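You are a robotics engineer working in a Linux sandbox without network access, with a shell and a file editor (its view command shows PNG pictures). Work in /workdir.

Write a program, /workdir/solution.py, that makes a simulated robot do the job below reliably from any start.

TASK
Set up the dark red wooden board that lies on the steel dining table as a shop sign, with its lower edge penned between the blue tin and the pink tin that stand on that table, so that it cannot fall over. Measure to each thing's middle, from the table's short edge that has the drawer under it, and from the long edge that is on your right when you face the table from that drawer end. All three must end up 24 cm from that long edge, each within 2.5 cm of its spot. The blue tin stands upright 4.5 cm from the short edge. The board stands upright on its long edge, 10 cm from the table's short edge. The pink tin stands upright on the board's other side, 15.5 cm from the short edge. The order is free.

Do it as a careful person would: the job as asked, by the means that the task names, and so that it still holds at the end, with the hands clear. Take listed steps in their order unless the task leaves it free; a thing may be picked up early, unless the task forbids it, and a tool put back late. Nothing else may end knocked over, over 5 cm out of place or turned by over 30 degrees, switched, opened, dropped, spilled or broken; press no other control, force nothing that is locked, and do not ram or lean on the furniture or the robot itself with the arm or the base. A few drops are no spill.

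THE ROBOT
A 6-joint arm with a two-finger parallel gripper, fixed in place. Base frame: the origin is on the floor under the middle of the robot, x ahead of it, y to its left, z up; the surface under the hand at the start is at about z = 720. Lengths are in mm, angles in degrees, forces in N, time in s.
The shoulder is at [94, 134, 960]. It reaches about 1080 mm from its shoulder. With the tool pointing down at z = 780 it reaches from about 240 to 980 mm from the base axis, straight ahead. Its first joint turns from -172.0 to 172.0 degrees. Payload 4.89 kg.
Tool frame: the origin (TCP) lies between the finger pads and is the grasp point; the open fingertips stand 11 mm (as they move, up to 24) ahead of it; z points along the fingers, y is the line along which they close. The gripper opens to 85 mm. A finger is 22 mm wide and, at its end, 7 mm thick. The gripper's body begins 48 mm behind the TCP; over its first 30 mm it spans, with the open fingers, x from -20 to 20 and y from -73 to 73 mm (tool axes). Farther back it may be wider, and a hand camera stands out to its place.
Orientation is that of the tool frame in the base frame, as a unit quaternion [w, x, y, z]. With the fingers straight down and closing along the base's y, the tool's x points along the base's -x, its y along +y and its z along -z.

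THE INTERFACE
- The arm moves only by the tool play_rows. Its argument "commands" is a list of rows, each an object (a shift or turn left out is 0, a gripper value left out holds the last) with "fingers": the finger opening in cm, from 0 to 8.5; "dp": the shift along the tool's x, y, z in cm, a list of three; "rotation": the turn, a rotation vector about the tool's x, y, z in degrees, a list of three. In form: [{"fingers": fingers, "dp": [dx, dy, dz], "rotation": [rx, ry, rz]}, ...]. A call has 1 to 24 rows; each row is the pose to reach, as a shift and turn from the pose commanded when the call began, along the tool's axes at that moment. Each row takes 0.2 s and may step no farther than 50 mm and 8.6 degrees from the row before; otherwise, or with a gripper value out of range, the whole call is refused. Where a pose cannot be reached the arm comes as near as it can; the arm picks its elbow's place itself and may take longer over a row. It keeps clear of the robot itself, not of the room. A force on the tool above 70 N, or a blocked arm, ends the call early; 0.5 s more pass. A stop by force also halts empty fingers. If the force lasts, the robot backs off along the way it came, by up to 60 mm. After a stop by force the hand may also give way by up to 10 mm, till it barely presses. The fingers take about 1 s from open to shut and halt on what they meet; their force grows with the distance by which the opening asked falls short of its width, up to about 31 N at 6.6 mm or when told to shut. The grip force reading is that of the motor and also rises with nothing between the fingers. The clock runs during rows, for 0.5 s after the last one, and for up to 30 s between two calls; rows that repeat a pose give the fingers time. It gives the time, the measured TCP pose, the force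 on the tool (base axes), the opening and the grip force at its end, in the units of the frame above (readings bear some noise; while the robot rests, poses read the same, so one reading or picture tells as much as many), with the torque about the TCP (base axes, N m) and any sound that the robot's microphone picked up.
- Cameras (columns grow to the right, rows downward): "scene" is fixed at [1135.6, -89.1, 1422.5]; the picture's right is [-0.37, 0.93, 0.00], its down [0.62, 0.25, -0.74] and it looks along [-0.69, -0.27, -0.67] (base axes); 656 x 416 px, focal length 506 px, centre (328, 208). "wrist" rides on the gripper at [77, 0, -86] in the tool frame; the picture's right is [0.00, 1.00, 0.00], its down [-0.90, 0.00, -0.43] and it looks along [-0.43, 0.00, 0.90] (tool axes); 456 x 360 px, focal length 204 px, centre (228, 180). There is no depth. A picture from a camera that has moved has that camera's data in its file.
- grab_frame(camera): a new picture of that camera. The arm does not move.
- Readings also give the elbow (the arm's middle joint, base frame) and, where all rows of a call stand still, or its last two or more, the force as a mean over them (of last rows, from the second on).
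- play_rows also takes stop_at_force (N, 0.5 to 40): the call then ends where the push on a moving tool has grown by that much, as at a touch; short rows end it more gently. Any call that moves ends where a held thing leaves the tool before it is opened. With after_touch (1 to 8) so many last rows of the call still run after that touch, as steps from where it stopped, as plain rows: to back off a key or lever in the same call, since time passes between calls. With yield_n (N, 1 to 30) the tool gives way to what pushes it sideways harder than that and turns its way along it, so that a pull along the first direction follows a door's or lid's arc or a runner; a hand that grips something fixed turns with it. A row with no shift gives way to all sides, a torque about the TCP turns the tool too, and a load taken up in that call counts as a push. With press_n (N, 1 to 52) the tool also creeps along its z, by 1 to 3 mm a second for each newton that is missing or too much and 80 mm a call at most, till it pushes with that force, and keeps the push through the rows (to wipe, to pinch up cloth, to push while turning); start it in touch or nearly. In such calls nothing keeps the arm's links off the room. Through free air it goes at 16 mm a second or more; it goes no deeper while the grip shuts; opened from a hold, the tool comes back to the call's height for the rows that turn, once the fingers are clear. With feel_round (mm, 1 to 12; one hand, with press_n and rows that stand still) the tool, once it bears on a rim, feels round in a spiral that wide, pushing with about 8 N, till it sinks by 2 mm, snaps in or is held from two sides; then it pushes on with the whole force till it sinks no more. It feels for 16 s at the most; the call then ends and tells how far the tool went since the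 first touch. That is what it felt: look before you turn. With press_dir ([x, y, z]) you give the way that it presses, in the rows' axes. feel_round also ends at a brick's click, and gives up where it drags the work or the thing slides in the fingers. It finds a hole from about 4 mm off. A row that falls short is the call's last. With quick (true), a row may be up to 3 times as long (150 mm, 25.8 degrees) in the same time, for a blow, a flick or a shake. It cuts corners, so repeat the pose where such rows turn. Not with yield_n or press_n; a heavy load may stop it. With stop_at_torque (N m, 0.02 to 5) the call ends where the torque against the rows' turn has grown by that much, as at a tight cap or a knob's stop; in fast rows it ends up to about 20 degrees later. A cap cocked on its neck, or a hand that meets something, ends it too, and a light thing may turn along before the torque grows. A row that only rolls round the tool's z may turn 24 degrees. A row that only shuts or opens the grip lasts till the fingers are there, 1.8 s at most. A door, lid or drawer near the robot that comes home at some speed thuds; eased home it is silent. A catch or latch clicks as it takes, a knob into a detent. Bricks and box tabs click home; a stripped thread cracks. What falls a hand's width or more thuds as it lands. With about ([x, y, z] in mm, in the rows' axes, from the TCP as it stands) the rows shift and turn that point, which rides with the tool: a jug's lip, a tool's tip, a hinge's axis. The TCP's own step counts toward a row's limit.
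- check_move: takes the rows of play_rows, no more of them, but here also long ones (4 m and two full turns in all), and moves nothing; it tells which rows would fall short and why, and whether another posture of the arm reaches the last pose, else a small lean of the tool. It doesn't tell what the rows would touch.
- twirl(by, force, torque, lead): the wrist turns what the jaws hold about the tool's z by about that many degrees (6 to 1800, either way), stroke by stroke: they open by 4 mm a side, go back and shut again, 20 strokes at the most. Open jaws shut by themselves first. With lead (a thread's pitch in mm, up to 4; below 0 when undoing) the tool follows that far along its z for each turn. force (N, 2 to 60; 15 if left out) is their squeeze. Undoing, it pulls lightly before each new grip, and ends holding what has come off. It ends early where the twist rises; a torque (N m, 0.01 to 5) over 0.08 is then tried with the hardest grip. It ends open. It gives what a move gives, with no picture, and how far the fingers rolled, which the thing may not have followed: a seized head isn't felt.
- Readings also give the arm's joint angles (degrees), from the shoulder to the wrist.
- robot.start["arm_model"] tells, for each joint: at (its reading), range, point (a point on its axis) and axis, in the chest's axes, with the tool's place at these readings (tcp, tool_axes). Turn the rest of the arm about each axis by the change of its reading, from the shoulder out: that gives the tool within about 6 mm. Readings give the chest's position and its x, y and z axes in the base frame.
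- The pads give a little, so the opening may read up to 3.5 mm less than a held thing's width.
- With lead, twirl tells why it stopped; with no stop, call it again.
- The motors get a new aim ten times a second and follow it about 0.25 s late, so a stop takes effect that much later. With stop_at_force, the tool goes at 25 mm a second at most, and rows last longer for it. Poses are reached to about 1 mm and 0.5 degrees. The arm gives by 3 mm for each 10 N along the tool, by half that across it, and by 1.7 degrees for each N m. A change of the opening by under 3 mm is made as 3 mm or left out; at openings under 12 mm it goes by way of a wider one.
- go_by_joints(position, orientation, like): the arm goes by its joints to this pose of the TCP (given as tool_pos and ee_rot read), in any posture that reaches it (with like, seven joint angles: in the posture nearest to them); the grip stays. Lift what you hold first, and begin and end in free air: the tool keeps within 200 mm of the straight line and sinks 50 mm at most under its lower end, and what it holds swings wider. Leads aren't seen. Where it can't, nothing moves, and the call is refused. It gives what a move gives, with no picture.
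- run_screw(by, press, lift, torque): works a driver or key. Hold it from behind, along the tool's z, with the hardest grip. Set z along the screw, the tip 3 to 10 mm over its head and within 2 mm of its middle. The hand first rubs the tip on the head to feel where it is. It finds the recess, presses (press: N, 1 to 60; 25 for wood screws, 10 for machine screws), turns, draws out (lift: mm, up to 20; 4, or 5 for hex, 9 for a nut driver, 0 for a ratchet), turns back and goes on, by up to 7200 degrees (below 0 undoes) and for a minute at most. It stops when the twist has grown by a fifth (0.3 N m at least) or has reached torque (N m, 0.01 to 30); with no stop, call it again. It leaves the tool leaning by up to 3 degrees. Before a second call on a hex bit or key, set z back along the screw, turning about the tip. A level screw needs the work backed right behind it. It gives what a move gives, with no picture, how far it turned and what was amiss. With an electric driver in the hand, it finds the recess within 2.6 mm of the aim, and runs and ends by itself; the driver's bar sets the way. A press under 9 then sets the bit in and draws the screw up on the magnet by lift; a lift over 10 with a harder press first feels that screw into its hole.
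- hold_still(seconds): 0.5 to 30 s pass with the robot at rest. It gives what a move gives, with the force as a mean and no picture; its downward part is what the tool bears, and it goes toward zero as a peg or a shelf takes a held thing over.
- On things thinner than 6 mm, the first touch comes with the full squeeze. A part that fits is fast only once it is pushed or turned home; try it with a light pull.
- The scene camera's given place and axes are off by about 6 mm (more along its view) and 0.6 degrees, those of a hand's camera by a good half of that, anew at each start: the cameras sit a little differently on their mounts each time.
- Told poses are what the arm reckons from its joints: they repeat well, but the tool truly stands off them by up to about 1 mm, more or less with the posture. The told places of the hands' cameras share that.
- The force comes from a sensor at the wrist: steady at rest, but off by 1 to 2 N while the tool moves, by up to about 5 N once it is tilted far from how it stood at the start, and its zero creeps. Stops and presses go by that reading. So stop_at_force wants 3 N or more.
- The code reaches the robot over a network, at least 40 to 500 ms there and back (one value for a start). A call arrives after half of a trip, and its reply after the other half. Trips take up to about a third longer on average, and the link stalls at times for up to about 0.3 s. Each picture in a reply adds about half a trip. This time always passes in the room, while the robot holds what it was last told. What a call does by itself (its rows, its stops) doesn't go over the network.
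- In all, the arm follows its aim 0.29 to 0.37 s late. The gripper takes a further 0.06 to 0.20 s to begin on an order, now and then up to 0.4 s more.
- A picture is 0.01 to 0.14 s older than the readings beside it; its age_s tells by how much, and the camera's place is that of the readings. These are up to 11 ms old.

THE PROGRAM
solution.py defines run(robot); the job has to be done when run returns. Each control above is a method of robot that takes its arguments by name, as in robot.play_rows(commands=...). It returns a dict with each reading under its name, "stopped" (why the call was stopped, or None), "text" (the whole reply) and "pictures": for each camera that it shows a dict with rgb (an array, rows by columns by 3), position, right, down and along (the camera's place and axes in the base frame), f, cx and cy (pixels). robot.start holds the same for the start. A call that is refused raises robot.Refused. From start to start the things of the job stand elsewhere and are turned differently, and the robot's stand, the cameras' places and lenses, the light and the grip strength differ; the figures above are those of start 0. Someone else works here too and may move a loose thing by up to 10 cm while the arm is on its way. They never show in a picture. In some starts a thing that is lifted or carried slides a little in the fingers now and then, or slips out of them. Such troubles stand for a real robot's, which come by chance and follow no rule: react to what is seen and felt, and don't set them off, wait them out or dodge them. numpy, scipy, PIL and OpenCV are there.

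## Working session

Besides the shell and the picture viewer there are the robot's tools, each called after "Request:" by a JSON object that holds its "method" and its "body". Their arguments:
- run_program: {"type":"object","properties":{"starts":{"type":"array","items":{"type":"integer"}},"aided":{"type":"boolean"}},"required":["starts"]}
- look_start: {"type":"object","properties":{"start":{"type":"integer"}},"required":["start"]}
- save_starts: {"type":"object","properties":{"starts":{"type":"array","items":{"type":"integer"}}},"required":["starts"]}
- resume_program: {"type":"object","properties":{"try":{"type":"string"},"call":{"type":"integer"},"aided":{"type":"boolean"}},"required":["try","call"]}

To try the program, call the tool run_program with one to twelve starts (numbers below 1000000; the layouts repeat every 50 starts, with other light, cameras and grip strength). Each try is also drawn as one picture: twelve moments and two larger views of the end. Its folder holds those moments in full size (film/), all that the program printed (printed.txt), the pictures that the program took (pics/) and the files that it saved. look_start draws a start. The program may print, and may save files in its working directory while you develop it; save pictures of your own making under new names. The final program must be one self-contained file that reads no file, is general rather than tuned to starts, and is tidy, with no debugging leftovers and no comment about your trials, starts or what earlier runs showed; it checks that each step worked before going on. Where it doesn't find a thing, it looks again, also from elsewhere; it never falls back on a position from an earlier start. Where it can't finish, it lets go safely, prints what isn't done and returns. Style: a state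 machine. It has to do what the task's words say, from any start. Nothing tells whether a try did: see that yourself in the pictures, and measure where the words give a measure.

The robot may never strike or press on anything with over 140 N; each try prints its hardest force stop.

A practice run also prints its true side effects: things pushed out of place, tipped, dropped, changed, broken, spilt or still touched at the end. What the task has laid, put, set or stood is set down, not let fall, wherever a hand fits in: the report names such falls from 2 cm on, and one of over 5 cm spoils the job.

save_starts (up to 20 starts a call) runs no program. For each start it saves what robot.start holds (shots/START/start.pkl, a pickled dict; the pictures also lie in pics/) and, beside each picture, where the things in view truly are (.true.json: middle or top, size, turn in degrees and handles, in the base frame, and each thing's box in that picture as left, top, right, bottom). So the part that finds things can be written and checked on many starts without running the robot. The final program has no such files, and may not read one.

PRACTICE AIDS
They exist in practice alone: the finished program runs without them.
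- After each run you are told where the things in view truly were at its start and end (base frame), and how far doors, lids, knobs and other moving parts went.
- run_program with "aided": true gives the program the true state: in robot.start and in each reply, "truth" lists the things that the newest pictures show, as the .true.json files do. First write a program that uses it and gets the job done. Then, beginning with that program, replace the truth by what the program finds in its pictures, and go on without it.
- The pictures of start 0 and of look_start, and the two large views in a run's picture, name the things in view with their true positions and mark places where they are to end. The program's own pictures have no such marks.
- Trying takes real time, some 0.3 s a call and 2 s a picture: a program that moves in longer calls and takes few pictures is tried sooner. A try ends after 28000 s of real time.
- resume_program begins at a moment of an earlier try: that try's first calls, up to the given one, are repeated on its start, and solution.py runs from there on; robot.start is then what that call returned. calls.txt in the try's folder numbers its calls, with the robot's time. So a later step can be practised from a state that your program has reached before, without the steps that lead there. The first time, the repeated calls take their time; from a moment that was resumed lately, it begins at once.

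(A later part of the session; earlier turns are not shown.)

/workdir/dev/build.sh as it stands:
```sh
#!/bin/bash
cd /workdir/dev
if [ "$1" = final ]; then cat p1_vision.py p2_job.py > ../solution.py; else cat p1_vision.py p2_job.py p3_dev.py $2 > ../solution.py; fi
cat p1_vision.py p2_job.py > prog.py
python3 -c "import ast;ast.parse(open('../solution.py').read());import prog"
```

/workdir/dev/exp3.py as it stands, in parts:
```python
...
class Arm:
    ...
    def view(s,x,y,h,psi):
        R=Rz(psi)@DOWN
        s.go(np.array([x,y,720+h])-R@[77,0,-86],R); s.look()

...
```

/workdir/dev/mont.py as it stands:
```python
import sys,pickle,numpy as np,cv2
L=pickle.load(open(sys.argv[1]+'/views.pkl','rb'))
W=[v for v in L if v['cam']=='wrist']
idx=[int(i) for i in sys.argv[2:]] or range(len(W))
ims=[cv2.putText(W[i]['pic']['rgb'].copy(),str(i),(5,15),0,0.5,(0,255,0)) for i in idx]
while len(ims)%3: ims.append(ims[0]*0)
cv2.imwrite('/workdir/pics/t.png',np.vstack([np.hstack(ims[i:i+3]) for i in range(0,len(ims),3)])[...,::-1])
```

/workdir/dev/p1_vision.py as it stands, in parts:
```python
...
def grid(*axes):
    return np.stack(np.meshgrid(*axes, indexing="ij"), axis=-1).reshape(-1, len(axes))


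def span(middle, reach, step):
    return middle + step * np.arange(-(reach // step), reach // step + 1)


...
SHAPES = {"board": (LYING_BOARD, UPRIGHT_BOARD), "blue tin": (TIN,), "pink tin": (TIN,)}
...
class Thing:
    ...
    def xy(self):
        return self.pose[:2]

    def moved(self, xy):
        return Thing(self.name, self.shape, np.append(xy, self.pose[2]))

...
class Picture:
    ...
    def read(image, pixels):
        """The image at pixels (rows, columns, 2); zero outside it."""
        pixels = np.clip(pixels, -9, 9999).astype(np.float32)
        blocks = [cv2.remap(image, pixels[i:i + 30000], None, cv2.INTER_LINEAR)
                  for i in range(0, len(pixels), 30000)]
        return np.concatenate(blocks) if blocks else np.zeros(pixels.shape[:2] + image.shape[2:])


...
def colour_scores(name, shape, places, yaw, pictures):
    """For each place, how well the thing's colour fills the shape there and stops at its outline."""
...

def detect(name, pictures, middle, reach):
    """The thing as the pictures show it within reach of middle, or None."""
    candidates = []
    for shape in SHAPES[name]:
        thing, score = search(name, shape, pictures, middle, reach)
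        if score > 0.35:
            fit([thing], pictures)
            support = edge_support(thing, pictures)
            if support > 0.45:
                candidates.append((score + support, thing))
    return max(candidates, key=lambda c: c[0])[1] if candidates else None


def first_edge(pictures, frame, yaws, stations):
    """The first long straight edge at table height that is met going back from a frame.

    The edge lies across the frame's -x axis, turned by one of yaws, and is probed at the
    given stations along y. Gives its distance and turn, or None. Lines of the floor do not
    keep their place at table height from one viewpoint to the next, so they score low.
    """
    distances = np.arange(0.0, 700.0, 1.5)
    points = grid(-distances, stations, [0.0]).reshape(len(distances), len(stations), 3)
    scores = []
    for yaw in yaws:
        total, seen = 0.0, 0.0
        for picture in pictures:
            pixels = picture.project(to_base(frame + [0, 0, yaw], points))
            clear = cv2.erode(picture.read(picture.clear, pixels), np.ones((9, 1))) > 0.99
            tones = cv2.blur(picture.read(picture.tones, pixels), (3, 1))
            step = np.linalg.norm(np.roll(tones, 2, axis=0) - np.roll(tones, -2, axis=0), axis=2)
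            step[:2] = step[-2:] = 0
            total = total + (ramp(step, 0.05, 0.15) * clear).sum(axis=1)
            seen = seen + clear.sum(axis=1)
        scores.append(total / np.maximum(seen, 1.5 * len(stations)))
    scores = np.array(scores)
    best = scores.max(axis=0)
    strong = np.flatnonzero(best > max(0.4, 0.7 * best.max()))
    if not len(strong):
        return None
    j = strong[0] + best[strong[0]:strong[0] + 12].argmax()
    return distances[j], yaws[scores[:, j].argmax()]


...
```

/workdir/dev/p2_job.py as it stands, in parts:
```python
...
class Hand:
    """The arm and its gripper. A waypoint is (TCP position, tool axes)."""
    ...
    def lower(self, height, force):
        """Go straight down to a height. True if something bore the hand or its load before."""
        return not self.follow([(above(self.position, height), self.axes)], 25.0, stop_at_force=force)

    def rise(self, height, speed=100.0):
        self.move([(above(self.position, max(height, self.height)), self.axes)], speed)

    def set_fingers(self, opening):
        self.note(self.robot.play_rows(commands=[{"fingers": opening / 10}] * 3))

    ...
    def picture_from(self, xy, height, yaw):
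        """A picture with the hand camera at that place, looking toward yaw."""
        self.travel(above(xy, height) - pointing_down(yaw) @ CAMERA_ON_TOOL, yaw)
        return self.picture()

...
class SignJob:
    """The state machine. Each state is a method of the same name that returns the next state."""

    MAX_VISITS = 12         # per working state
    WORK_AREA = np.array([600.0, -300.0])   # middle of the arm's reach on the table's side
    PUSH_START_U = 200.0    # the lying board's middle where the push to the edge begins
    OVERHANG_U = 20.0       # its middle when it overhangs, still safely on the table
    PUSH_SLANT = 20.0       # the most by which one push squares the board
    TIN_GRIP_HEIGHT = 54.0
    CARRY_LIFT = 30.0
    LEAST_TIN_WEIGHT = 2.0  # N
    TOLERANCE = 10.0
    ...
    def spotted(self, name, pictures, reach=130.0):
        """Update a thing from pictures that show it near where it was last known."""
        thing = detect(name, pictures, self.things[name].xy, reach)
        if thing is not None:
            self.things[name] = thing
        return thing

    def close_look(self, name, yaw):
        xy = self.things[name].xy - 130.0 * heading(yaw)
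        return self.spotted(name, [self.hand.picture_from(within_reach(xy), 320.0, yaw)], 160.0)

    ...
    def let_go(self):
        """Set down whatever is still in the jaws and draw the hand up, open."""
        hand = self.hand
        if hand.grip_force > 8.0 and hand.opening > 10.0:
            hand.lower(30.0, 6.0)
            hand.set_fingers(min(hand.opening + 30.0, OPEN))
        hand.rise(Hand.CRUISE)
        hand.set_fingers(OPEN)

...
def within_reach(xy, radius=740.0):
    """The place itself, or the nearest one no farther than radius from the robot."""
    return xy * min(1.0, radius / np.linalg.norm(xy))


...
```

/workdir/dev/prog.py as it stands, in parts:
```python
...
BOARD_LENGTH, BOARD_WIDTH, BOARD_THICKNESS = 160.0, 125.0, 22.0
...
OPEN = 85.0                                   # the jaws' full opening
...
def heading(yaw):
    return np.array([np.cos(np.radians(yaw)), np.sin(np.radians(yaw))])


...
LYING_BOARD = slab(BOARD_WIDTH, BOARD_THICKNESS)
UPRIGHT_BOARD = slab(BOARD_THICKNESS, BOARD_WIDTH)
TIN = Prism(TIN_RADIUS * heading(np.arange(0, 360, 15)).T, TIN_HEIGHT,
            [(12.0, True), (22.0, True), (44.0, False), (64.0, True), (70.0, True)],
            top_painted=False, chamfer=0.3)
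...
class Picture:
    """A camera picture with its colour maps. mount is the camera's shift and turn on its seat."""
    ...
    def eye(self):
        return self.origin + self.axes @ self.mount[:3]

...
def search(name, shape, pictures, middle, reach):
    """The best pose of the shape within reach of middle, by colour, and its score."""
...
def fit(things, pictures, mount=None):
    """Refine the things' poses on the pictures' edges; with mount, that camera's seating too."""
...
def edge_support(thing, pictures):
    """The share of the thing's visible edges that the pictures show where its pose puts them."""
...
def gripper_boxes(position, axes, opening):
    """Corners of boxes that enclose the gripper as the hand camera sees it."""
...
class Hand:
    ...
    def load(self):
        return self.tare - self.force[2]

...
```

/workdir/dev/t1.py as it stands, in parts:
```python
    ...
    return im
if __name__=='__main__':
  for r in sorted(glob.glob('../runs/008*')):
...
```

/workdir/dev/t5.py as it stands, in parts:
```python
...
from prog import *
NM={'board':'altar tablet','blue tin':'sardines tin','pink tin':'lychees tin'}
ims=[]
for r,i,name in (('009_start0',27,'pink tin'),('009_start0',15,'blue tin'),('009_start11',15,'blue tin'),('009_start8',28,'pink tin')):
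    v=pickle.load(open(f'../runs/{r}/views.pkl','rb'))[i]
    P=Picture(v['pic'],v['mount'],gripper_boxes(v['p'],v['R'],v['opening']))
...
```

```bash
cd /workdir/runs; sed -n '44,175p' 010_start25/trace.txt | cut -c1-190 | sed 's/bo\[[^]]*\][-0-9]*\/0 //; s/pi\[750.*\/0//'
```

```text
47 place_tin t94.6 [725.4, -513.8, 835.2] F[-0.8, 1.9, 0.7] o85.3/0.0 bl[725, -514, 760]81/0  
   detect blue tin view14  err [4.8 1.6 0. ]
49 place_tin t96.3 [729.4, -512.6, 834.1] F[0.0, 1.0, 0.5] o85.3/0.0 bl[725, -514, 760]81/0  
50 place_tin t100.1 [729.5, -513.1, 774.3] F[-0.3, 0.9, -0.1] o85.3/0.0 bl[725, -514, 760]81/0  
52 place_tin t102.9 [729.6, -513.3, 775.0] F[-0.1, 0.6, 0.6] o73.1/20.7 bl[725, -514, 760]81/0  
53 place_tin t104.9 [729.6, -513.0, 804.6] F[-0.1, 0.5, -4.1] o73.1/20.6 bl[725, -513, 790]81/0  
54 place_tin t107.3 [628.0, -557.1, 806.9] F[-0.7, 2.8, 4.7] o73.1/20.3 bl[624, -557, 760]82/0  
   SETBACK the blue tin has slipped
55 recover t108.5 [627.9, -557.2, 806.9] F[-0.5, 0.9, -1.2] o73.1/20.9 bl[624, -557, 760]82/0  stopped in row 3: the force on the tool changed
56 recover t110.3 [627.9, -557.2, 806.9] F[-0.1, 0.8, 0.6] o85.3/0.0 bl[624, -557, 760]82/0  
57 recover t112.5 [627.8, -556.9, 894.6] F[-0.6, 0.8, -0.2] o85.3/0.0 bl[624, -557, 760]82/0  
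58 recover t114.0 [627.8, -556.9, 894.5] F[-0.4, 0.7, -0.1] o85.3/0.0 bl[624, -557, 760]82/0  
59 recover t116.8 [340.8, -430.9, 953.2] F[-0.6, 0.7, -0.4] o85.3/0.0 bl[624, -557, 760]82/0  
   detect board view16 U err [-0.6  1.3  0.1]
61 recover t119.8 [591.4, -518.1, 954.1] F[-0.6, 1.3, 0.4] o85.3/0.0 bl[624, -557, 760]82/0  
   detect blue tin view17  err None
63 recover t122.7 [570.5, -552.3, 954.2] F[-0.5, 0.4, 0.0] o85.3/0.1 bl[624, -557, 760]82/0  
   detect blue tin view18  err [-1.7 -1.1  0. ]
65 recover t126.5 [713.5, -145.4, 951.8] F[-0.5, 0.3, 0.8] o85.3/0.1 bl[624, -557, 760]82/0  
   detect pink tin view19  err [-2.1 -0.1  0. ]
68 place_tin t130.8 [622.3, -558.6, 834.6] F[-0.8, 0.6, 0.1] o84.7/0.0 bl[624, -557, 760]82/0  
   detect blue tin view20  err [0.9 0.1 0. ]
70 place_tin t132.5 [625.6, -556.6, 835.8] F[0.0, 0.8, 0.5] o85.3/0.0 bl[624, -557, 760]82/0  
71 place_tin t136.3 [624.7, -556.8, 774.2] F[-0.3, 0.7, 0.2] o84.7/0.1 bl[624, -557, 760]82/0  
73 place_tin t138.4 [624.7, -556.9, 774.4] F[-0.9, 1.2, 0.2] o73.1/20.8 bl[624, -557, 760]82/0  
74 place_tin t140.4 [625.0, -556.8, 806.0] F[-0.8, 0.6, 0.7] o73.1/0.8 bl[624, -557, 760]81/0  
   SETBACK the blue tin did not come up with the hand
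75 recover t142.5 [625.2, -557.3, 893.4] F[-0.3, 1.3, -0.2] o41.1/1.5 bl[626, -539, 760]81/0  stopped in row 7: the held thing left the tool; 
   SETBACK stopped in row 7: the held thing left the tool; the commanded pose is now the measured one
76 recover t143.9 [625.2, -557.1, 894.6] F[-0.6, 1.3, 1.1] o0.0/17.0 bl[626, -539, 760]81/0  
77 recover t146.7 [625.1, -557.1, 894.6] F[-0.6, 1.2, 1.0] o85.3/0.0 bl[626, -539, 760]81/0  
78 recover t149.7 [340.6, -431.3, 954.3] F[-0.6, 0.6, 0.0] o85.3/0.0 bl[626, -539, 760]81/0  
   detect board view22 U err [-0.5  1.   0. ]
80 recover t152.7 [587.7, -519.5, 953.4] F[-0.4, 0.5, 0.2] o85.3/0.0 bl[626, -539, 760]81/0  
   detect blue tin view23  err None
82 recover t155.7 [568.4, -553.0, 953.6] F[-0.1, 0.8, -0.5] o85.3/0.2 bl[626, -539, 760]81/0  
   detect blue tin view24  err [-1.1 -0.2  0. ]
84 recover t159.4 [710.0, -146.0, 953.0] F[-0.1, -0.3, 0.8] o85.3/0.1 bl[626, -539, 760]81/0  
   detect pink tin view25  err [-2.2 -1.8  0. ]
87 place_tin t163.5 [623.5, -539.2, 834.7] F[-0.4, 0.7, 0.9] o85.3/0.0 bl[626, -539, 760]81/0  
   detect blue tin view26  err [1.  0.7 0. ]
89 place_tin t165.2 [627.0, -538.6, 836.1] F[-1.0, 0.6, 0.5] o85.3/0.0 bl[626, -539, 760]81/0  
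90 place_tin t169.0 [627.0, -538.3, 773.4] F[0.1, 0.9, 0.8] o85.3/0.1 bl[626, -539, 760]81/0  
92 place_tin t171.1 [627.0, -538.2, 773.6] F[0.3, 1.9, 0.9] o73.1/21.0 bl[626, -539, 760]81/0  
93 place_tin t173.1 [627.3, -538.3, 803.6] F[-0.1, 0.9, -3.7] o73.1/20.7 bl[626, -539, 790]81/0  
94 place_tin t176.2 [527.3, -591.4, 805.0] F[1.7, 2.2, 3.2] o71.1/20.4 bl[548, -591, 760]92/0  
   SETBACK the blue tin has slipped
95 recover t177.5 [526.9, -591.5, 804.7] F[-0.8, 1.9, 1.5] o71.1/20.8 bl[547, -591, 760]92/0  stopped in row 3: the force on the tool changed 
96 recover t179.3 [526.9, -591.5, 804.7] F[-0.4, 0.5, 0.7] o85.3/0.1 bl[547, -592, 760]92/0  
97 recover t181.5 [527.0, -591.4, 895.9] F[0.1, 0.9, 0.5] o85.3/0.0 bl[547, -592, 760]92/0  
98 recover t182.9 [527.0, -591.4, 895.5] F[0.4, 0.6, 0.4] o85.3/0.1 bl[547, -592, 760]92/0  
99 recover t185.5 [342.0, -431.1, 954.0] F[0.9, 0.4, 0.8] o85.3/0.1 bl[547, -592, 760]92/0  
   detect board view28 U err [-0.3  0.9  0. ]
101 recover t188.1 [489.4, -553.7, 954.3] F[-0.7, 0.6, 0.4] o85.3/0.0 bl[547, -592, 760]92/0  
   detect blue tin view29  err [3.2 0.9 0. ]
103 recover t192.1 [708.9, -147.5, 953.6] F[0.5, 0.8, 0.0] o85.3/0.0 bl[547, -592, 760]92/0  
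   detect pink tin view30  err [-1.5 -2.2  0. ]
106 place_tin t196.6 [550.2, -592.0, 834.2] F[0.0, 0.5, 0.3] o85.3/0.0 bl[547, -592, 760]92/0  
   detect blue tin view31  err [1.5 1.1 0. ]
108 place_tin t198.3 [549.3, -590.7, 835.4] F[0.0, 0.3, 0.8] o85.3/0.1 bl[547, -592, 760]92/0  
109 place_tin t202.1 [548.5, -590.7, 773.9] F[-0.5, 1.0, 0.2] o85.3/0.0 bl[547, -592, 760]92/0  
111 place_tin t204.2 [548.5, -590.8, 774.1] F[-0.6, 0.4, 1.9] o74.1/20.8 bl[547, -591, 760]92/0  
112 place_tin t206.2 [548.9, -590.4, 803.9] F[-0.8, 0.3, -4.5] o74.1/20.6 bl[548, -591, 790]92/0  
113 place_tin t208.8 [434.1, -642.8, 805.7] F[1.6, 2.0, 4.5] o73.4/20.7 bl[446, -643, 760]104/0  
   SETBACK the blue tin has slipped
114 recover t210.1 [433.7, -642.7, 805.7] F[0.4, 0.4, 0.3] o73.4/20.4 bl[445, -643, 760]104/0  stopped in row 3: the force on the tool changed
115 recover t211.7 [433.7, -642.7, 805.7] F[0.0, 0.4, 0.0] o85.3/0.0 bl[445, -643, 760]104/0  
116 recover t213.9 [434.8, -642.9, 894.5] F[0.1, 0.1, -0.3] o85.3/0.0 bl[445, -643, 760]104/0  
117 recover t215.3 [434.8, -642.9, 894.3] F[-0.1, 0.3, -0.1] o85.3/0.1 bl[445, -643, 760]104/0  
118 recover t217.9 [340.2, -431.4, 953.6] F[-0.3, 0.1, 0.8] o85.3/0.0 bl[445, -643, 760]104/0  
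   detect board view33 U err [-0.1  0.9  0.1]
120 recover t221.0 [433.8, -589.8, 954.9] F[-0.9, 0.4, 0.2] o85.3/0.1 bl[445, -643, 760]104/0  
   detect blue tin view34  err [1.3 0.8 0. ]
122 recover t225.3 [711.9, -148.7, 953.5] F[0.1, 0.0, 0.5] o85.3/0.2 bl[445, -643, 760]104/0  
   detect pink tin view35  err [-1.7 -2.1  0. ]
125 place_tin t230.2 [444.8, -642.5, 834.5] F[-0.4, 0.4, 1.3] o85.3/0.0 bl[445, -643, 760]104/0  
   detect blue tin view36  err None
   SETBACK the blue tin is no longer where it was seen
127 recover t232.5 [444.9, -642.4, 894.9] F[0.1, 0.5, 0.0] o85.3/0.0 bl[445, -643, 760]104/0  
128 recover t233.9 [444.9, -642.5, 894.7] F[0.2, 0.8, 0.0] o85.3/0.0 bl[445, -643, 760]104/0  
129 recover t236.5 [341.5, -431.0, 955.1] F[0.6, 0.4, 0.2] o85.3/0.0 bl[445, -643, 760]104/0  
   detect board view37 U err [-0.4  0.8  0.2]
131 recover t239.6 [446.3, -589.7, 952.9] F[-0.5, 0.8, 0.9] o85.3/0.1 bl[445, -643, 760]104/0  
   detect blue tin view38  err [0.4 1.  0. ]
133 recover t243.7 [710.9, -148.4, 951.8] F[-0.4, 0.6, 0.1] o85.3/0.1 bl[445, -643, 760]104/0  
   detect pink tin view39  err [-1.4 -0.8  0. ]
136 place_tin t248.7 [447.0, -643.3, 836.0] F[0.6, 1.1, 0.1] o85.3/0.2 bl[445, -643, 760]104/0  
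   detect blue tin view40  err None
   SETBACK the blue tin is no longer where it was seen
138 recover t250.8 [447.3, -643.4, 895.2] F[-0.6, 0.8, 0.3] o85.3/0.0 bl[445, -643, 760]104/0  
139 recover t252.2 [447.3, -643.4, 895.1] F[-0.5, 0.6, 0.0] o85.3/0.1 bl[445, -643, 760]104/0  
140 recover t254.8 [340.0, -432.0, 953.6] F[-0.7, 0.7, 0.7] o85.3/0.1 bl[445, -643, 760]104/0  
   detect board view41 U err [-0.5  1.3  0. ]
142 recover t257.8 [445.6, -589.0, 953.3] F[-0.2, 0.8, 0.2] o85.3/0.0 bl[445, -643, 760]104/0  
   detect blue tin view42  err [0.8 1.  0. ]
144 recover t261.9 [710.7, -146.5, 952.9] F[0.0, 0.6, 0.3] o85.3/0.0 bl[445, -643, 760]104/0  
   detect pink tin view43  err [-1.8 -0.   0. ]
147 place_tin t266.9 [446.2, -642.9, 836.9] F[-0.4, 0.4, 0.0] o85.3/0.1 bl[445, -643, 760]104/0  
   detect blue tin view44  err None
   SETBACK the blue tin is no longer where it was seen
149 recover t269.0 [446.1, -643.1, 894.5] F[-0.3, 0.9, -0.3] o85.3/0.0 bl[445, -643, 760]104/0  
150 recover t270.4 [446.1, -643.2, 894.3] F[-0.1, 1.0, -0.3] o85.3/0.2 bl[445, -643, 760]104/0  
151 recover t273.0 [340.4, -431.5, 953.9] F[-0.5, 0.2, 0.6] o85.3/0.1 bl[445, -643, 760]104/0  
   detect board view45 U err [-0.2  1.2 -0.1]
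153 recover t276.1 [445.4, -589.7, 954.4] F[-0.5, 0.0, -0.4] o85.3/0.1 bl[445, -643, 760]104/0  
   detect blue tin view46  err [1.2 1.5 0. ]
155 recover t280.4 [711.0, -146.3, 954.0] F[0.5, 0.6, 0.2] o85.3/0.0 bl[445, -643, 760]104/0  
   detect pink tin view47  err [-2.7  0.7  0. ]
158 place_tin t285.3 [446.0, -641.5, 833.0] F[-0.9, 0.9, 0.8] o85.3/0.0 bl[445, -643, 760]104/0  
   detect blue tin view48  err [1.3 1.6 0. ]
160 place_tin t287.1 [447.1, -640.9, 835.0] F[-0.6, -0.1, 0.0] o85.3/0.0 bl[445, -643, 760]104/0  
161 place_tin t290.9 [446.9, -641.4, 773.7] F[0.1, 0.7, 0.6] o85.3/0.1 bl[445, -643, 760]104/0  
163 place_tin t293.0 [446.7, -641.1, 774.1] F[-0.2, 2.0, 1.6] o73.4/20.7 bl[445, -641, 760]104/0  
164 place_tin t295.0 [446.7, -641.6, 803.6] F[-1.0, 1.2, -4.2] o73.4/20.6 bl[445, -642, 790]104/0  
165 place_tin t297.0 [381.3, -657.7, 803.6] F[0.0, 0.9, -3.6] o73.4/20.8 bl[380, -658, 790]104/0  
166 place_tin t299.0 [315.9, -643.6, 803.9] F[-0.2, 0.4, -3.3] o73.4/21.0 bl[314, -644, 790]105/0  
168 place_tin t302.1 [315.8, -556.7, 803.8] F[-0.2, 0.0, -3.8] o73.4/20.4 bl[314, -557, 790]105/0  
169 place_tin t304.9 [315.9, -468.7, 804.7] F[-0.8, 0.1, -4.2] o73.1/19.9 bl[314, -469, 789]100/0  
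170 place_tin t306.5 [323.3, -468.2, 803.8] F[0.1, 0.7, -4.1] o73.1/20.2 bl[322, -469, 788]101/0  
171 place_tin t309.0 [323.7, -468.7, 775.8] F[0.6, -0.1, -2.8] o73.1/19.6 bl[322, -469, 760]101/0  stopped in row 9: the force on the tool cha
172 place_tin t310.8 [323.6, -467.8, 775.6] F[-0.1, 0.6, 0.2] o85.3/0.1 bl[322, -469, 760]101/0  
173 place_tin t312.8 [323.6, -468.5, 845.8] F[-0.6, 1.1, -0.1] o85.3/0.0 bl[322, -469, 760]101/0  
174 place_tin t316.8 [323.5, -415.5, 954.0] F[-0.4, -0.6, -0.1] o85.3/0.0 bl[322, -469, 760]101/0  
   detect blue tin view51  err [0.1 0.5 0. ]
176 place_tin t319.9 [341.7, -431.6, 954.0] F[-1.1, 0.1, -0.4] o85.3/0.1 bl[322, -469, 760]101/0  
   detect board view52 U err [-0.4  1.1  0.1]
179 place_tin t325.7 [747.4, -183.0, 835.4] F[-0.5, 0.4, 0.1] o85.3/0.1 bl[322, -469, 760]101/0  
   detect pink tin view53  err [-0.7 -0.9  0. ]
181 place_tin t327.4 [748.7, -184.9, 834.9] F[0.3, -0.1, -0.1] o85.3/0.1 bl[322, -469, 760]101/0  
182 place_tin t331.3 [748.7, -184.9, 774.4] F[-0.4, 1.0, 0.5] o85.3/0.0 bl[322, -469, 760]101/0  
184 place_tin t333.3 [748.7, -184.6, 774.6] F[-0.6, 1.9, -0.1] o74.1/21.5 bl[322, -469, 760]101/0  
185 place_tin t335.3 [748.5, -184.6, 804.5] F[-0.3, 0.1, -4.5] o74.1/21.1 bl[322, -469, 760]101/0  
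```

View /workdir/runs/010_start25/film.png

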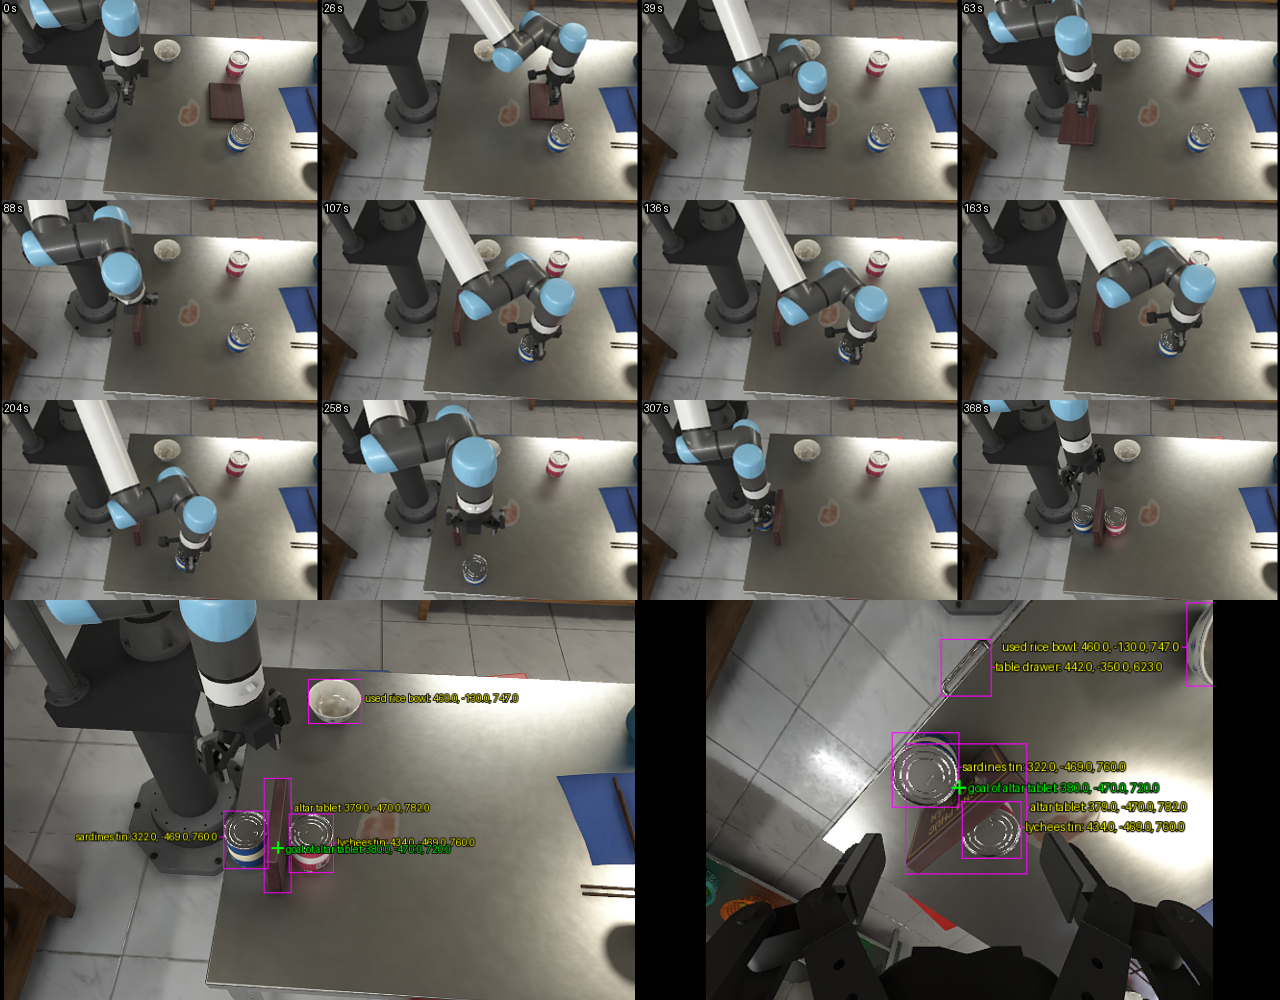

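```bash
cd /workdir/dev && cat > t6.py <<'E'
"""Offline evaluation of tin/board detection on every saved wrist view."""
import pickle,sys,glob,numpy as np
from multiprocessing import Pool
import prog
from prog import *
cv2.setNumThreads(1)
NM={'board':'altar tablet','blue tin':'sardines tin','pink tin':'lychees tin'}
def one(r):
    out=[]
    for i,v in enumerate(pickle.load(open(r+'/views.pkl','rb'))):
        if v['cam']!='wrist' or v['p'][2]<825 or v['state']=='survey': continue
        P=Picture(v['pic'],v['mount'],gripper_boxes(v['p'],v['R'],v['opening']))
        aim=P.eye+P.axes[:,2]*(760-P.eye[2])/P.axes[2,2]
        T={t['name']:t for t in v['truth']}
        name=min(NM,key=lambda n:np.linalg.norm(np.array(T[NM[n]]['centre'][:2])-(aim[:2] if v['p'][2]>900 else v['p'][:2])))
        c=np.array(T[NM[name]]['centre'])
        if np.linalg.norm(c[:2]-aim[:2])>70: continue
        sh=TIN if name!='board' else (UPRIGHT_BOARD if c[2]>770 else LYING_BOARD)
        th,sc=search(name,sh,[P],c[:2]+[7,-5],130)
        if th is None: out.append((r[8:],i,name,int(v['p'][2]-720),0,0,999,999)); continue
        e0=np.linalg.norm(th.xy-c[:2]); fit([th],[P])
        out.append((r[8:],i,name,int(v['p'][2]-720),round(sc,2),round(edge_support(th,[P]),2),round(e0,1),round(np.linalg.norm(th.xy-c[:2]),1)))
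    return out
if __name__=='__main__':
    R=sorted(sum([glob.glob('../runs/'+a+'*') for a in sys.argv[1:]],[]))
    O=sum(Pool().map(one,R),[])
    for n in NM:
        for lo,hi in ((0,130),(130,999)):
            A=np.array([o[4:] for o in O if o[2]==n and lo<=o[3]<hi],float)
            if len(A): print(n,lo,len(A),'score',np.percentile(A[:,0],[0,10,50]).round(2),'sup',np.percentile(A[:,1],[0,10,50]).round(2),'e0',np.percentile(A[:,2],[50,90,100]).round(1),'e',np.percentile(A[:,3],[50,90,100]).round(1))
    for o in O:
        if o[4]<0.4 or o[5]<0.5 or o[7]>4.5: print(*o)
E
nproc; time python3 t6.py 009 010; python3 mont.py ../runs/010_start25 13 16 22 35 39 47
```

```text
2
board 0 15 score [0.98 0.98 0.98] sup [0.95 0.97 1.  ] e0 [4.2 5.8 7.1] e [1.1 2.  2.8]
board 130 79 score [0.74 0.76 0.79] sup [0.83 0.88 0.92] e0 [ 5.1 11.  13. ] e [1.4 2.2 3.2]
blue tin 0 24 score [0.29 0.35 0.57] sup [0.62 0.67 0.82] e0 [ 1.4  8.4 18.4] e [ 1.8  2.7 15.5]
blue tin 130 52 score [0.22 0.37 0.52] sup [0.67 0.74 0.83] e0 [1.  2.  3.6] e [1.2 2.7 3.7]
pink tin 0 23 score [0.18 0.51 0.74] sup [0.68 0.73 0.8 ] e0 [1.4 2.2 3.2] e [2.  3.4 4.7]
pink tin 130 50 score [0.4  0.43 0.58] sup [0.67 0.76 0.83] e0 [1.4 2.2 4.1] e [1.6 2.8 5.4]
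009_start8 18 blue tin 234 0.29 0.85 1.0 0.4
009_start8 33 blue tin 234 0.33 0.83 1.0 0.4
010_start16 14 blue tin 113 0.3 0.66 18.4 15.5
010_start21 17 blue tin 234 0.37 0.85 2.2 2.6
010_start21 24 blue tin 234 0.35 0.83 3.6 2.7
010_start25 17 blue tin 234 0.25 0.74 2.2 1.7
010_start25 18 blue tin 234 0.38 0.72 1.4 2.1
010_start25 23 blue tin 233 0.22 0.67 1.4 3.0
010_start25 36 blue tin 114 0.29 0.62 16.2 14.6
010_start25 40 blue tin 116 0.35 0.93 1.0 1.9
010_start25 44 blue tin 116 0.36 0.86 1.0 1.9
010_start25 48 blue tin 113 0.39 0.86 1.0 2.1
010_start26 24 pink tin 114 0.81 0.8 1.4 4.7
010_start50 8 pink tin 234 0.54 0.89 4.1 5.4
010_start50 18 blue tin 112 0.35 0.66 10.8 2.4
010_start50 27 pink tin 232 0.52 0.8 3.2 4.7
010_start7 20 pink tin 114 0.18 0.76 2.2 2.1
real	0m10.223s
user	0m17.510s
sys	0m0.955s
```

View /workdir/pics/t.png

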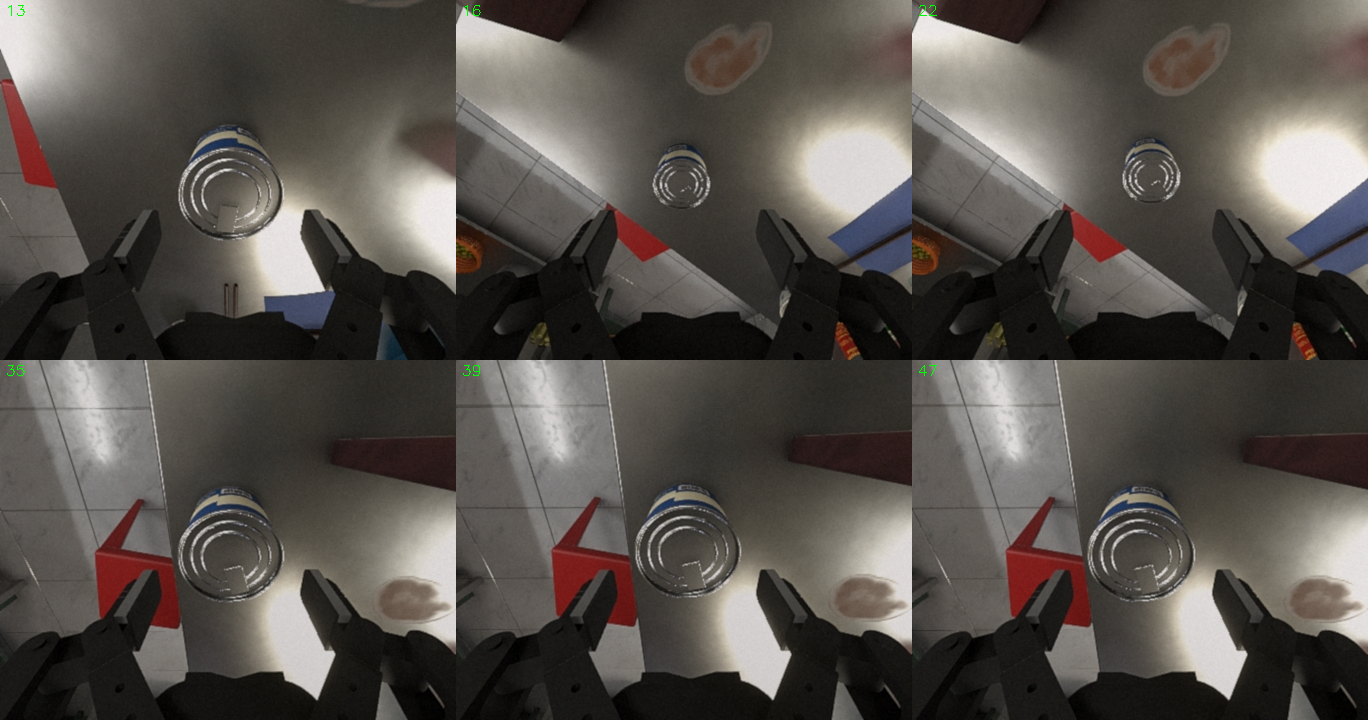

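```bash
cd /workdir/dev && python3 - <<'E'
s=open('p1_vision.py').read()
old=s[s.index('def detect(name, pictures, middle, reach):'):s.index('def first_edge(')]
new='''def snap_to_rim(tin, pictures):
    """The tin moved to the place nearby that its colour and its edges support best.

    Print on the label can lead the colour alone astray when the tin is seen from high up.
    """
    places = grid(span(tin.xy[0], 21.0, 3.0), span(tin.xy[1], 21.0, 3.0))
    supports = [edge_support(tin.moved(xy), pictures) for xy in places]
    return tin.moved(places[(colour_scores(tin.name, TIN, places, 0.0, pictures) + supports).argmax()])


def detect(name, pictures, middle, reach):
    """The thing as the pictures show it within reach of middle, or None."""
    candidates = []
    for shape in SHAPES[name]:
        thing, score = search(name, shape, pictures, middle, reach)
        if score > (0.15 if shape is TIN else 0.35):
            if shape is TIN:
                thing = snap_to_rim(thing, pictures)
            fit([thing], pictures)
            support = edge_support(thing, pictures)
            if support > max(0.45, 0.85 - score):
                candidates.append((score + support, thing))
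    return max(candidates, key=lambda c: c[0])[1] if candidates else None


'''
s=s.replace(old,new)
open('p1_vision.py','w').write(s)
s=open('t6.py').read()
s=s.replace("e0=np.linalg.norm(th.xy-c[:2]); fit","th=snap_to_rim(th,[P]) if sh is TIN else th\n        e0=np.linalg.norm(th.xy-c[:2]); fit")
open('t6.py','w').write(s)
E
./build.sh dev; time python3 t6.py 009 010; grep -A3 -B1 "view20 " ../runs/010_start7/trace.txt | cut -c1-200;  grep -A4 -B1 "view14 " ../runs/010_start16/trace.txt | cut -c1-200; python3 mont.py ../runs/010_start7 19 20 23; python3 t4.py 010
```

```text
board 0 15 score [0.98 0.98 0.98] sup [0.95 0.97 1.  ] e0 [4.2 5.8 7.1] e [1.1 2.  2.8]
board 130 79 score [0.74 0.76 0.79] sup [0.83 0.88 0.92] e0 [ 5.1 11.  13. ] e [1.4 2.2 3.2]
blue tin 0 24 score [0.29 0.35 0.57] sup [0.7  0.76 0.82] e0 [1.4 2.2 2.8] e [1.7 2.5 2.7]
blue tin 130 52 score [0.22 0.37 0.52] sup [0.67 0.74 0.83] e0 [1.  2.2 3.6] e [1.2 2.7 3.7]
pink tin 0 23 score [0.18 0.51 0.74] sup [0.68 0.73 0.8 ] e0 [1.4 2.2 7.1] e [2.  3.5 6.4]
pink tin 130 50 score [0.4  0.43 0.58] sup [0.67 0.76 0.83] e0 [1.4 2.2 4.1] e [1.6 2.8 5.4]
009_start8 18 blue tin 234 0.29 0.85 1.0 0.4
009_start8 33 blue tin 234 0.33 0.83 1.0 0.4
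010_start16 14 blue tin 113 0.3 0.75 2.2 2.3
010_start21 17 blue tin 234 0.37 0.85 2.2 2.6
010_start21 24 blue tin 234 0.35 0.83 3.6 2.7
010_start25 17 blue tin 234 0.25 0.74 2.2 1.7
010_start25 18 blue tin 234 0.38 0.72 1.4 2.1
010_start25 23 blue tin 233 0.22 0.67 1.4 3.0
010_start25 36 blue tin 114 0.29 0.89 0.0 2.0
010_start25 40 blue tin 116 0.35 0.93 1.0 1.9
010_start25 44 blue tin 116 0.36 0.86 1.0 1.9
010_start25 48 blue tin 113 0.39 0.86 1.0 2.1
010_start26 24 pink tin 114 0.81 0.8 1.4 4.7
010_start50 8 pink tin 234 0.54 0.89 4.1 5.4
010_start50 18 blue tin 112 0.35 0.8 2.2 0.6
010_start50 27 pink tin 232 0.52 0.8 3.2 4.7
010_start7 20 pink tin 114 0.18 0.73 7.1 6.4
82 place_tin t142.5 [755.6, -252.8, 834.5] F[-0.6, -0.5, 0.4] o84.8/0.1 bo[431, -520, 782]-90/0 bl[375, -522, 760]-78/0 pi[771, -254, 760]-62/0 
   detect pink tin view20  err None
   SETBACK the pink tin is no longer where it was seen
84 recover t144.7 [756.5, -252.8, 894.9] F[-0.4, -0.2, 0.0] o84.8/0.0 bo[431, -520, 782]-90/0 bl[375, -522, 760]-78/0 pi[771, -254, 760]-62/0 
85 recover t146.1 [756.5, -252.8, 894.7] F[-0.4, -0.2, 0.0] o84.8/0.0 bo[431, -520, 782]-90/0 bl[375, -522, 760]-78/0 pi[771, -254, 760]-62/0 
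47 place_tin t89.9 [817.3, -455.1, 833.9] F[-0.3, -0.3, 0.4] o85.0/0.1 bo[480, -271, 782]-90/0 bl[817, -457, 760]101/0 pi[862, 113, 760]149/0 
   detect blue tin view14  err [2.3 0.6 0. ]
49 place_tin t91.5 [818.7, -456.3, 835.6] F[-0.3, 0.1, 0.1] o85.0/0.1 bo[480, -271, 782]-90/0 bl[817, -457, 760]101/0 pi[862, 113, 760]149/0 
50 place_tin t95.2 [819.0, -456.7, 773.3] F[-0.3, 0.0, 0.3] o85.0/0.0 bo[480, -271, 782]-90/0 bl[817, -457, 760]101/0 pi[862, 113, 760]149/0 
52 place_tin t97.3 [819.0, -456.8, 773.7] F[-1.2, 0.4, 2.4] o73.3/41.0 bo[480, -271, 782]-90/0 bl[817, -457, 760]101/0 pi[862, 113, 760]149/0 
53 place_tin t99.2 [818.7, -456.1, 803.1] F[-0.1, 0.0, -4.1] o73.3/41.5 bo[480, -271, 782]-90/0 bl[817, -456, 789]101/0 pi[862, 113, 760]149/0 
010_start12 [-0.9 -0.2  4.   0.4 -0.1  0.2] [ 1.5  0.2 -0.2] [-1.7 -1.4 -0. ] [1.9 1.  0. ] [-1.6 -0.6 -0.1]
   ref [ 0.7  0.4  6.   0.6 -0.3  0.1]
010_start14 [-3.1  3.9 -1.3  0.3 -0.   0.5] [ 0.  -1.  -0.1] [-1.2 -2.3 -0. ] [-0.1 -1.   0. ] [-1.6 -0.7 -0.1]
   ref [-1.4  4.4 -0.2  0.4 -0.1  0.4]
010_start16 [-0.9  1.2 -4.   0.4  0.1  0. ] [ 2.2  0.9 -0. ] [-0.9  1.6 -0. ] [ 0.   0.9 -0. ] [ 0.6 -0.   0. ]
   ref [-1.5  1.2 -3.3  0.5  0.1  0. ]
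010_start2 [-1.8  0.2 -5.1  0.1 -0.  -0.1] [ 1.2  0.2 -0.2] [ 0.9  0.1 -0. ] [ 1.   0.2 -0. ] [-0.9  0.  -0.1]
   ref [-1.4  0.4 -3.9  0.2 -0.1 -0.1]
010_start21 [-3.3  4.7 -5.7 -0.2  0.4 -0. ] [ 0.7 -1.1 -0.1] [ 1.7 -3.1  0. ] [-0.2 -0.   0. ] [-1.4 -1.6  0. ]
   ref [-0.5  3.8 -4.  -0.2  0.1  0. ]
010_start25 [-1.4  3.2 -5.4 -0.2  0.1  0.2] [ 0.4  1.  -0.1] [0.8 0.7 0. ] [1.2 0.5 0. ] [-1.7  1.5 -0.2]
   ref [-1.5  4.6 -4.2 -0.1  0.   0.2]
010_start26 [ -1.2   2.5 -17.    0.5  -0.    0.2] [ 0.4 -0.4 -0.1] [ 0.  -1.9  0. ] [ 1.  -0.6  0. ] [-0.9 -0.  -0.1]
   ref [  0.7   1.5 -16.3   0.4  -0.2   0.2]
010_start28 [-1.8  0.2 -6.9  0.1 -0.2  0.1] [ 1.1  0.2 -0.4] [ 0.1 -1.3  0. ] [0.2 0.6 0. ] [-1.2 -0.2 -0. ]
   ref [-0.3  1.2 -4.5  0.3 -0.4 -0. ]
010_start5 [-0.7  3.  -6.5 -0.   0.1 -0.1] [ 1.6  0.5 -0.1] [ 1.6 -0.9  0. ] [-0.4  0.9  0. ] [ 0.7 -0.7  0.1]
   ref [-0.   2.6 -5.8  0.  -0.   0. ]
010_start50 [ 1.2  3.   2.4 -0.  -0.  -0.1] [-1.7  1.8 -0.2] [-5.2 -0.2  0. ] [-1.4  1.1  0. ] [-3.   2.1 -0. ]
   ref [ 3.1  4.3  3.2 -0.1 -0.3 -0.2]
010_start58 [ 0.3  0.4 -2.9  0.  -0.   0.1] [ 0.3 -0.4 -0.2] [ 0.7 -1.9  0. ] [ 0.9 -0.1  0. ] [-2.5 -0.5 -0.2]
   ref [ 2.2 -0.3 -1.1  0.  -0.2  0. ]
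010_start7 [ 2.2  4.8  1.7  0.3 -0.1  0.2] [ 1.6  1.  -0.2] [ 2.6 -0.8  0. ] [ 0.7  1.6 -0. ] [ 3.1 -1.3  0.4]
   ref [ 4.2  4.3  2.   0.3 -0.5  0.4]
real	0m15.517s
user	0m29.224s
sys	0m0.639s
```

View /workdir/pics/t.png

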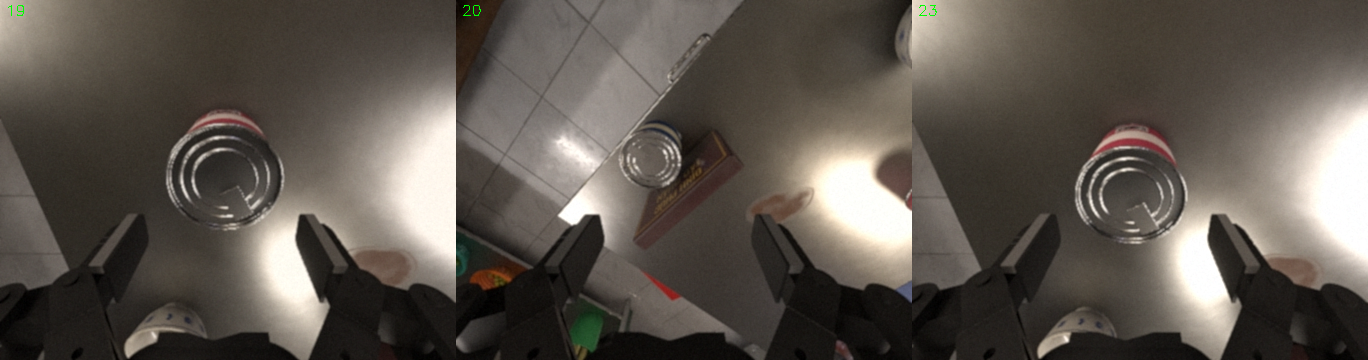

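```bash
cd /workdir/runs; grep -n "detect\|SETBACK" 010_start7/trace.txt | head -40; sed -n '66,76p' 010_start7/trace.txt | cut -c1-200; sed -n '78,84p' 010_start7/calls.txt; grep -h "view6 " 01*/trace.txt
```

```text
1:   detect board view-1  err [-5.8 -9.8  0.9]
6:   detect board view3  err [0.1 1.5 0.3]
7:   detect blue tin view3  err [ 0.8 -2.8  0. ]
8:   detect pink tin view3  err [-0.6  5.2  0. ]
11:   detect board view5  err [ 2.1 -1.1 -0. ]
13:   detect blue tin view6  err [-2.2 -8.1  0. ]
14:   detect pink tin view6  err [ -3.1 -10.5   0. ]
16:   detect board view7  err [ 1.2 -0.1 -0.5]
21:   detect board view8  err [ 1.  -0.7  0.8]
23:   detect board view9  err [ 0.5 -1.9  2.1]
27:   detect board view10  err [ 2.7 -2.1 -0.5]
29:   detect board view11  err [ 2.7 -3.7  0.8]
33:   detect board view12  err [-0.4 -0.4  0.5]
43:   detect board view13 U err [ 0.3 -1.8  0.6]
45:   detect blue tin view14  err [ 1.7 -0.6  0. ]
61:   detect blue tin view17  err [-0.5  0.7  0. ]
63:   detect board view18 U err [ 0.4 -1.4  0.6]
65:   detect pink tin view19  err [-15.2   1.8   0. ]
67:   detect pink tin view20  err None
68:   SETBACK the pink tin is no longer where it was seen
72:   detect board view21 U err [ 0.6 -0.8  0.6]
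74:   detect blue tin view22  err [-1.2  0.4  0. ]
76:   detect pink tin view23  err [-1.9 -2.4  0. ]
78:   detect pink tin view24  err [-2.9  1.9  0. ]
92:   detect pink tin view27  err [-0.6  0.7  0. ]
94:   detect board view28 U err [ 0.5 -1.   0.4]
96:   detect blue tin view29  err [-1.   0.6  0. ]
98:   detect pink tin view30  err [-1.   0.5  0. ]
100:   detect board view31 U err [ 0.6 -1.5  0.5]
82 place_tin t142.5 [755.6, -252.8, 834.5] F[-0.6, -0.5, 0.4] o84.8/0.1 bo[431, -520, 782]-90/0 bl[375, -522, 760]-78/0 pi[771, -254, 760]-62/0 
   detect pink tin view20  err None
   SETBACK the pink tin is no longer where it was seen
84 recover t144.7 [756.5, -252.8, 894.9] F[-0.4, -0.2, 0.0] o84.8/0.0 bo[431, -520, 782]-90/0 bl[375, -522, 760]-78/0 pi[771, -254, 760]-62/0 
85 recover t146.1 [756.5, -252.8, 894.7] F[-0.4, -0.2, 0.0] o84.8/0.0 bo[431, -520, 782]-90/0 bl[375, -522, 760]-78/0 pi[771, -254, 760]-62/0 
86 recover t150.9 [392.9, -484.0, 954.1] F[-1.1, -0.5, 0.2] o84.8/0.0 bo[431, -520, 782]-90/0 bl[375, -522, 760]-78/0 pi[771, -254, 760]-62/0 
   detect board view21 U err [ 0.6 -0.8  0.6]
88 recover t153.6 [374.5, -467.8, 953.8] F[-0.5, -0.9, -0.4] o84.8/0.1 bo[431, -520, 782]-90/0 bl[375, -522, 760]-78/0 pi[771, -254, 760]-62/0 
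   detect blue tin view22  err [-1.2  0.4  0. ]
90 recover t157.3 [718.6, -214.2, 956.0] F[-0.5, -0.5, -1.1] o84.8/0.0 bo[431, -520, 782]-90/0 bl[375, -522, 760]-78/0 pi[771, -254, 760]-62/0 
   detect pink tin view23  err [-1.9 -2.4  0. ]
78 135.1 s grab_frame
79 135.5 s check_move
80 140.7 s play_rows
81 140.8 s grab_frame
82 142.5 s play_rows
83 142.7 s grab_frame
84 144.7 s play_rows
   detect blue tin view6  err [ 0.  -0.8  0. ]
   detect pink tin view6  err [-0.2 -2.3  0. ]
   detect board view6  err [ 6.2 -0.5 -0.6]
   detect blue tin view6  err [  5.5 -15.3   0. ]
   detect pink tin view6  err None
   detect blue tin view6  err None
   detect pink tin view6  err [ 9.1 -1.6  0. ]
   detect blue tin view6  err [ 9.1 -3.8  0. ]
   detect pink tin view6  err [10.8  0.1  0. ]
   detect blue tin view6  err [ 5.9 -7.7  0. ]
   detect pink tin view6  err None
   detect blue tin view6  err [15.2  4.8  0. ]
   detect pink tin view6  err None
   detect board view6  err [-2.1  0.6 -0.5]
   detect blue tin view6  err [10.1 -6.7  0. ]
   detect pink tin view6  err [ 12.9 -14.2   0. ]
   detect board view6  err [-2.7  1.6  0.1]
   detect board view6  err [-0.6 -1.1 -0.2]
   detect blue tin view6  err [-2.2 -8.1  0. ]
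   detect pink tin view6  err [ -3.1 -10.5   0. ]
```

```bash
cd /workdir/dev && python3 - <<'E'
s=open('p2_job.py').read()
def rep(old,new):
    global s
    assert s.count(old)==1,(s.count(old),old)
    s=s.replace(old,new)
rep('''            hand.lower(30.0, 6.0)
            hand.set_fingers(min(hand.opening + 30.0, OPEN))
        hand.rise(Hand.CRUISE)
''','''            hand.lower(30.0, 6.0)
        hand.set_fingers(min(max(hand.opening, BOARD_THICKNESS) + 30.0, OPEN))
        hand.rise(Hand.CRUISE)
''')
rep('''        xy = self.things[name].xy - 130.0 * heading(yaw)
        return self.spotted(name, [self.hand.picture_from(within_reach(xy), 320.0, yaw)], 160.0)''',
'''        xy = self.things[name].xy - 170.0 * heading(yaw)
        return self.spotted(name, [self.hand.picture_from(within_reach(xy), 310.0, yaw)], 160.0)''')
rep('MAX_VISITS = 12 ','MAX_VISITS = 25 ')
rep('is no longer where it was seen','is not seen where it was')
open('p2_job.py','w').write(s)
E
./build.sh dev; cd ../runs; for s in 14 28 58 50; do grep -B3 -m1 SETBACK 010_start$s/trace.txt | grep -o "bo\[.*"; done
```

```text
bo[697, -350, 731]-90/90 bl[710, -660, 760]-102/0 pi[744, -182, 760]-179/0 
bo[755, -335, 731]-90/90 bl[710, -660, 760]-102/0 pi[744, -182, 760]-179/0 
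bo[697, -400, 731]-90/90 bl[692, -574, 760]80/0 pi[752, -245, 760]111/0 
bo[640, -381, 731]-90/90 bl[692, -574, 760]80/0 pi[752, -245, 760]111/0 
bo[697, -400, 731]-90/90 bl[657, -623, 760]174/0 pi[716, -182, 760]160/0 
bo[689, -460, 731]-90/90 bl[657, -623, 760]174/0 pi[716, -182, 760]160/0 
bo[697, -300, 731]-90/90 bl[720, -590, 760]80/0 pi[737, -113, 760]-173/0 
bo[692, -363, 731]-90/90 bl[720, -590, 760]80/0 pi[737, -113, 760]-173/0 
```

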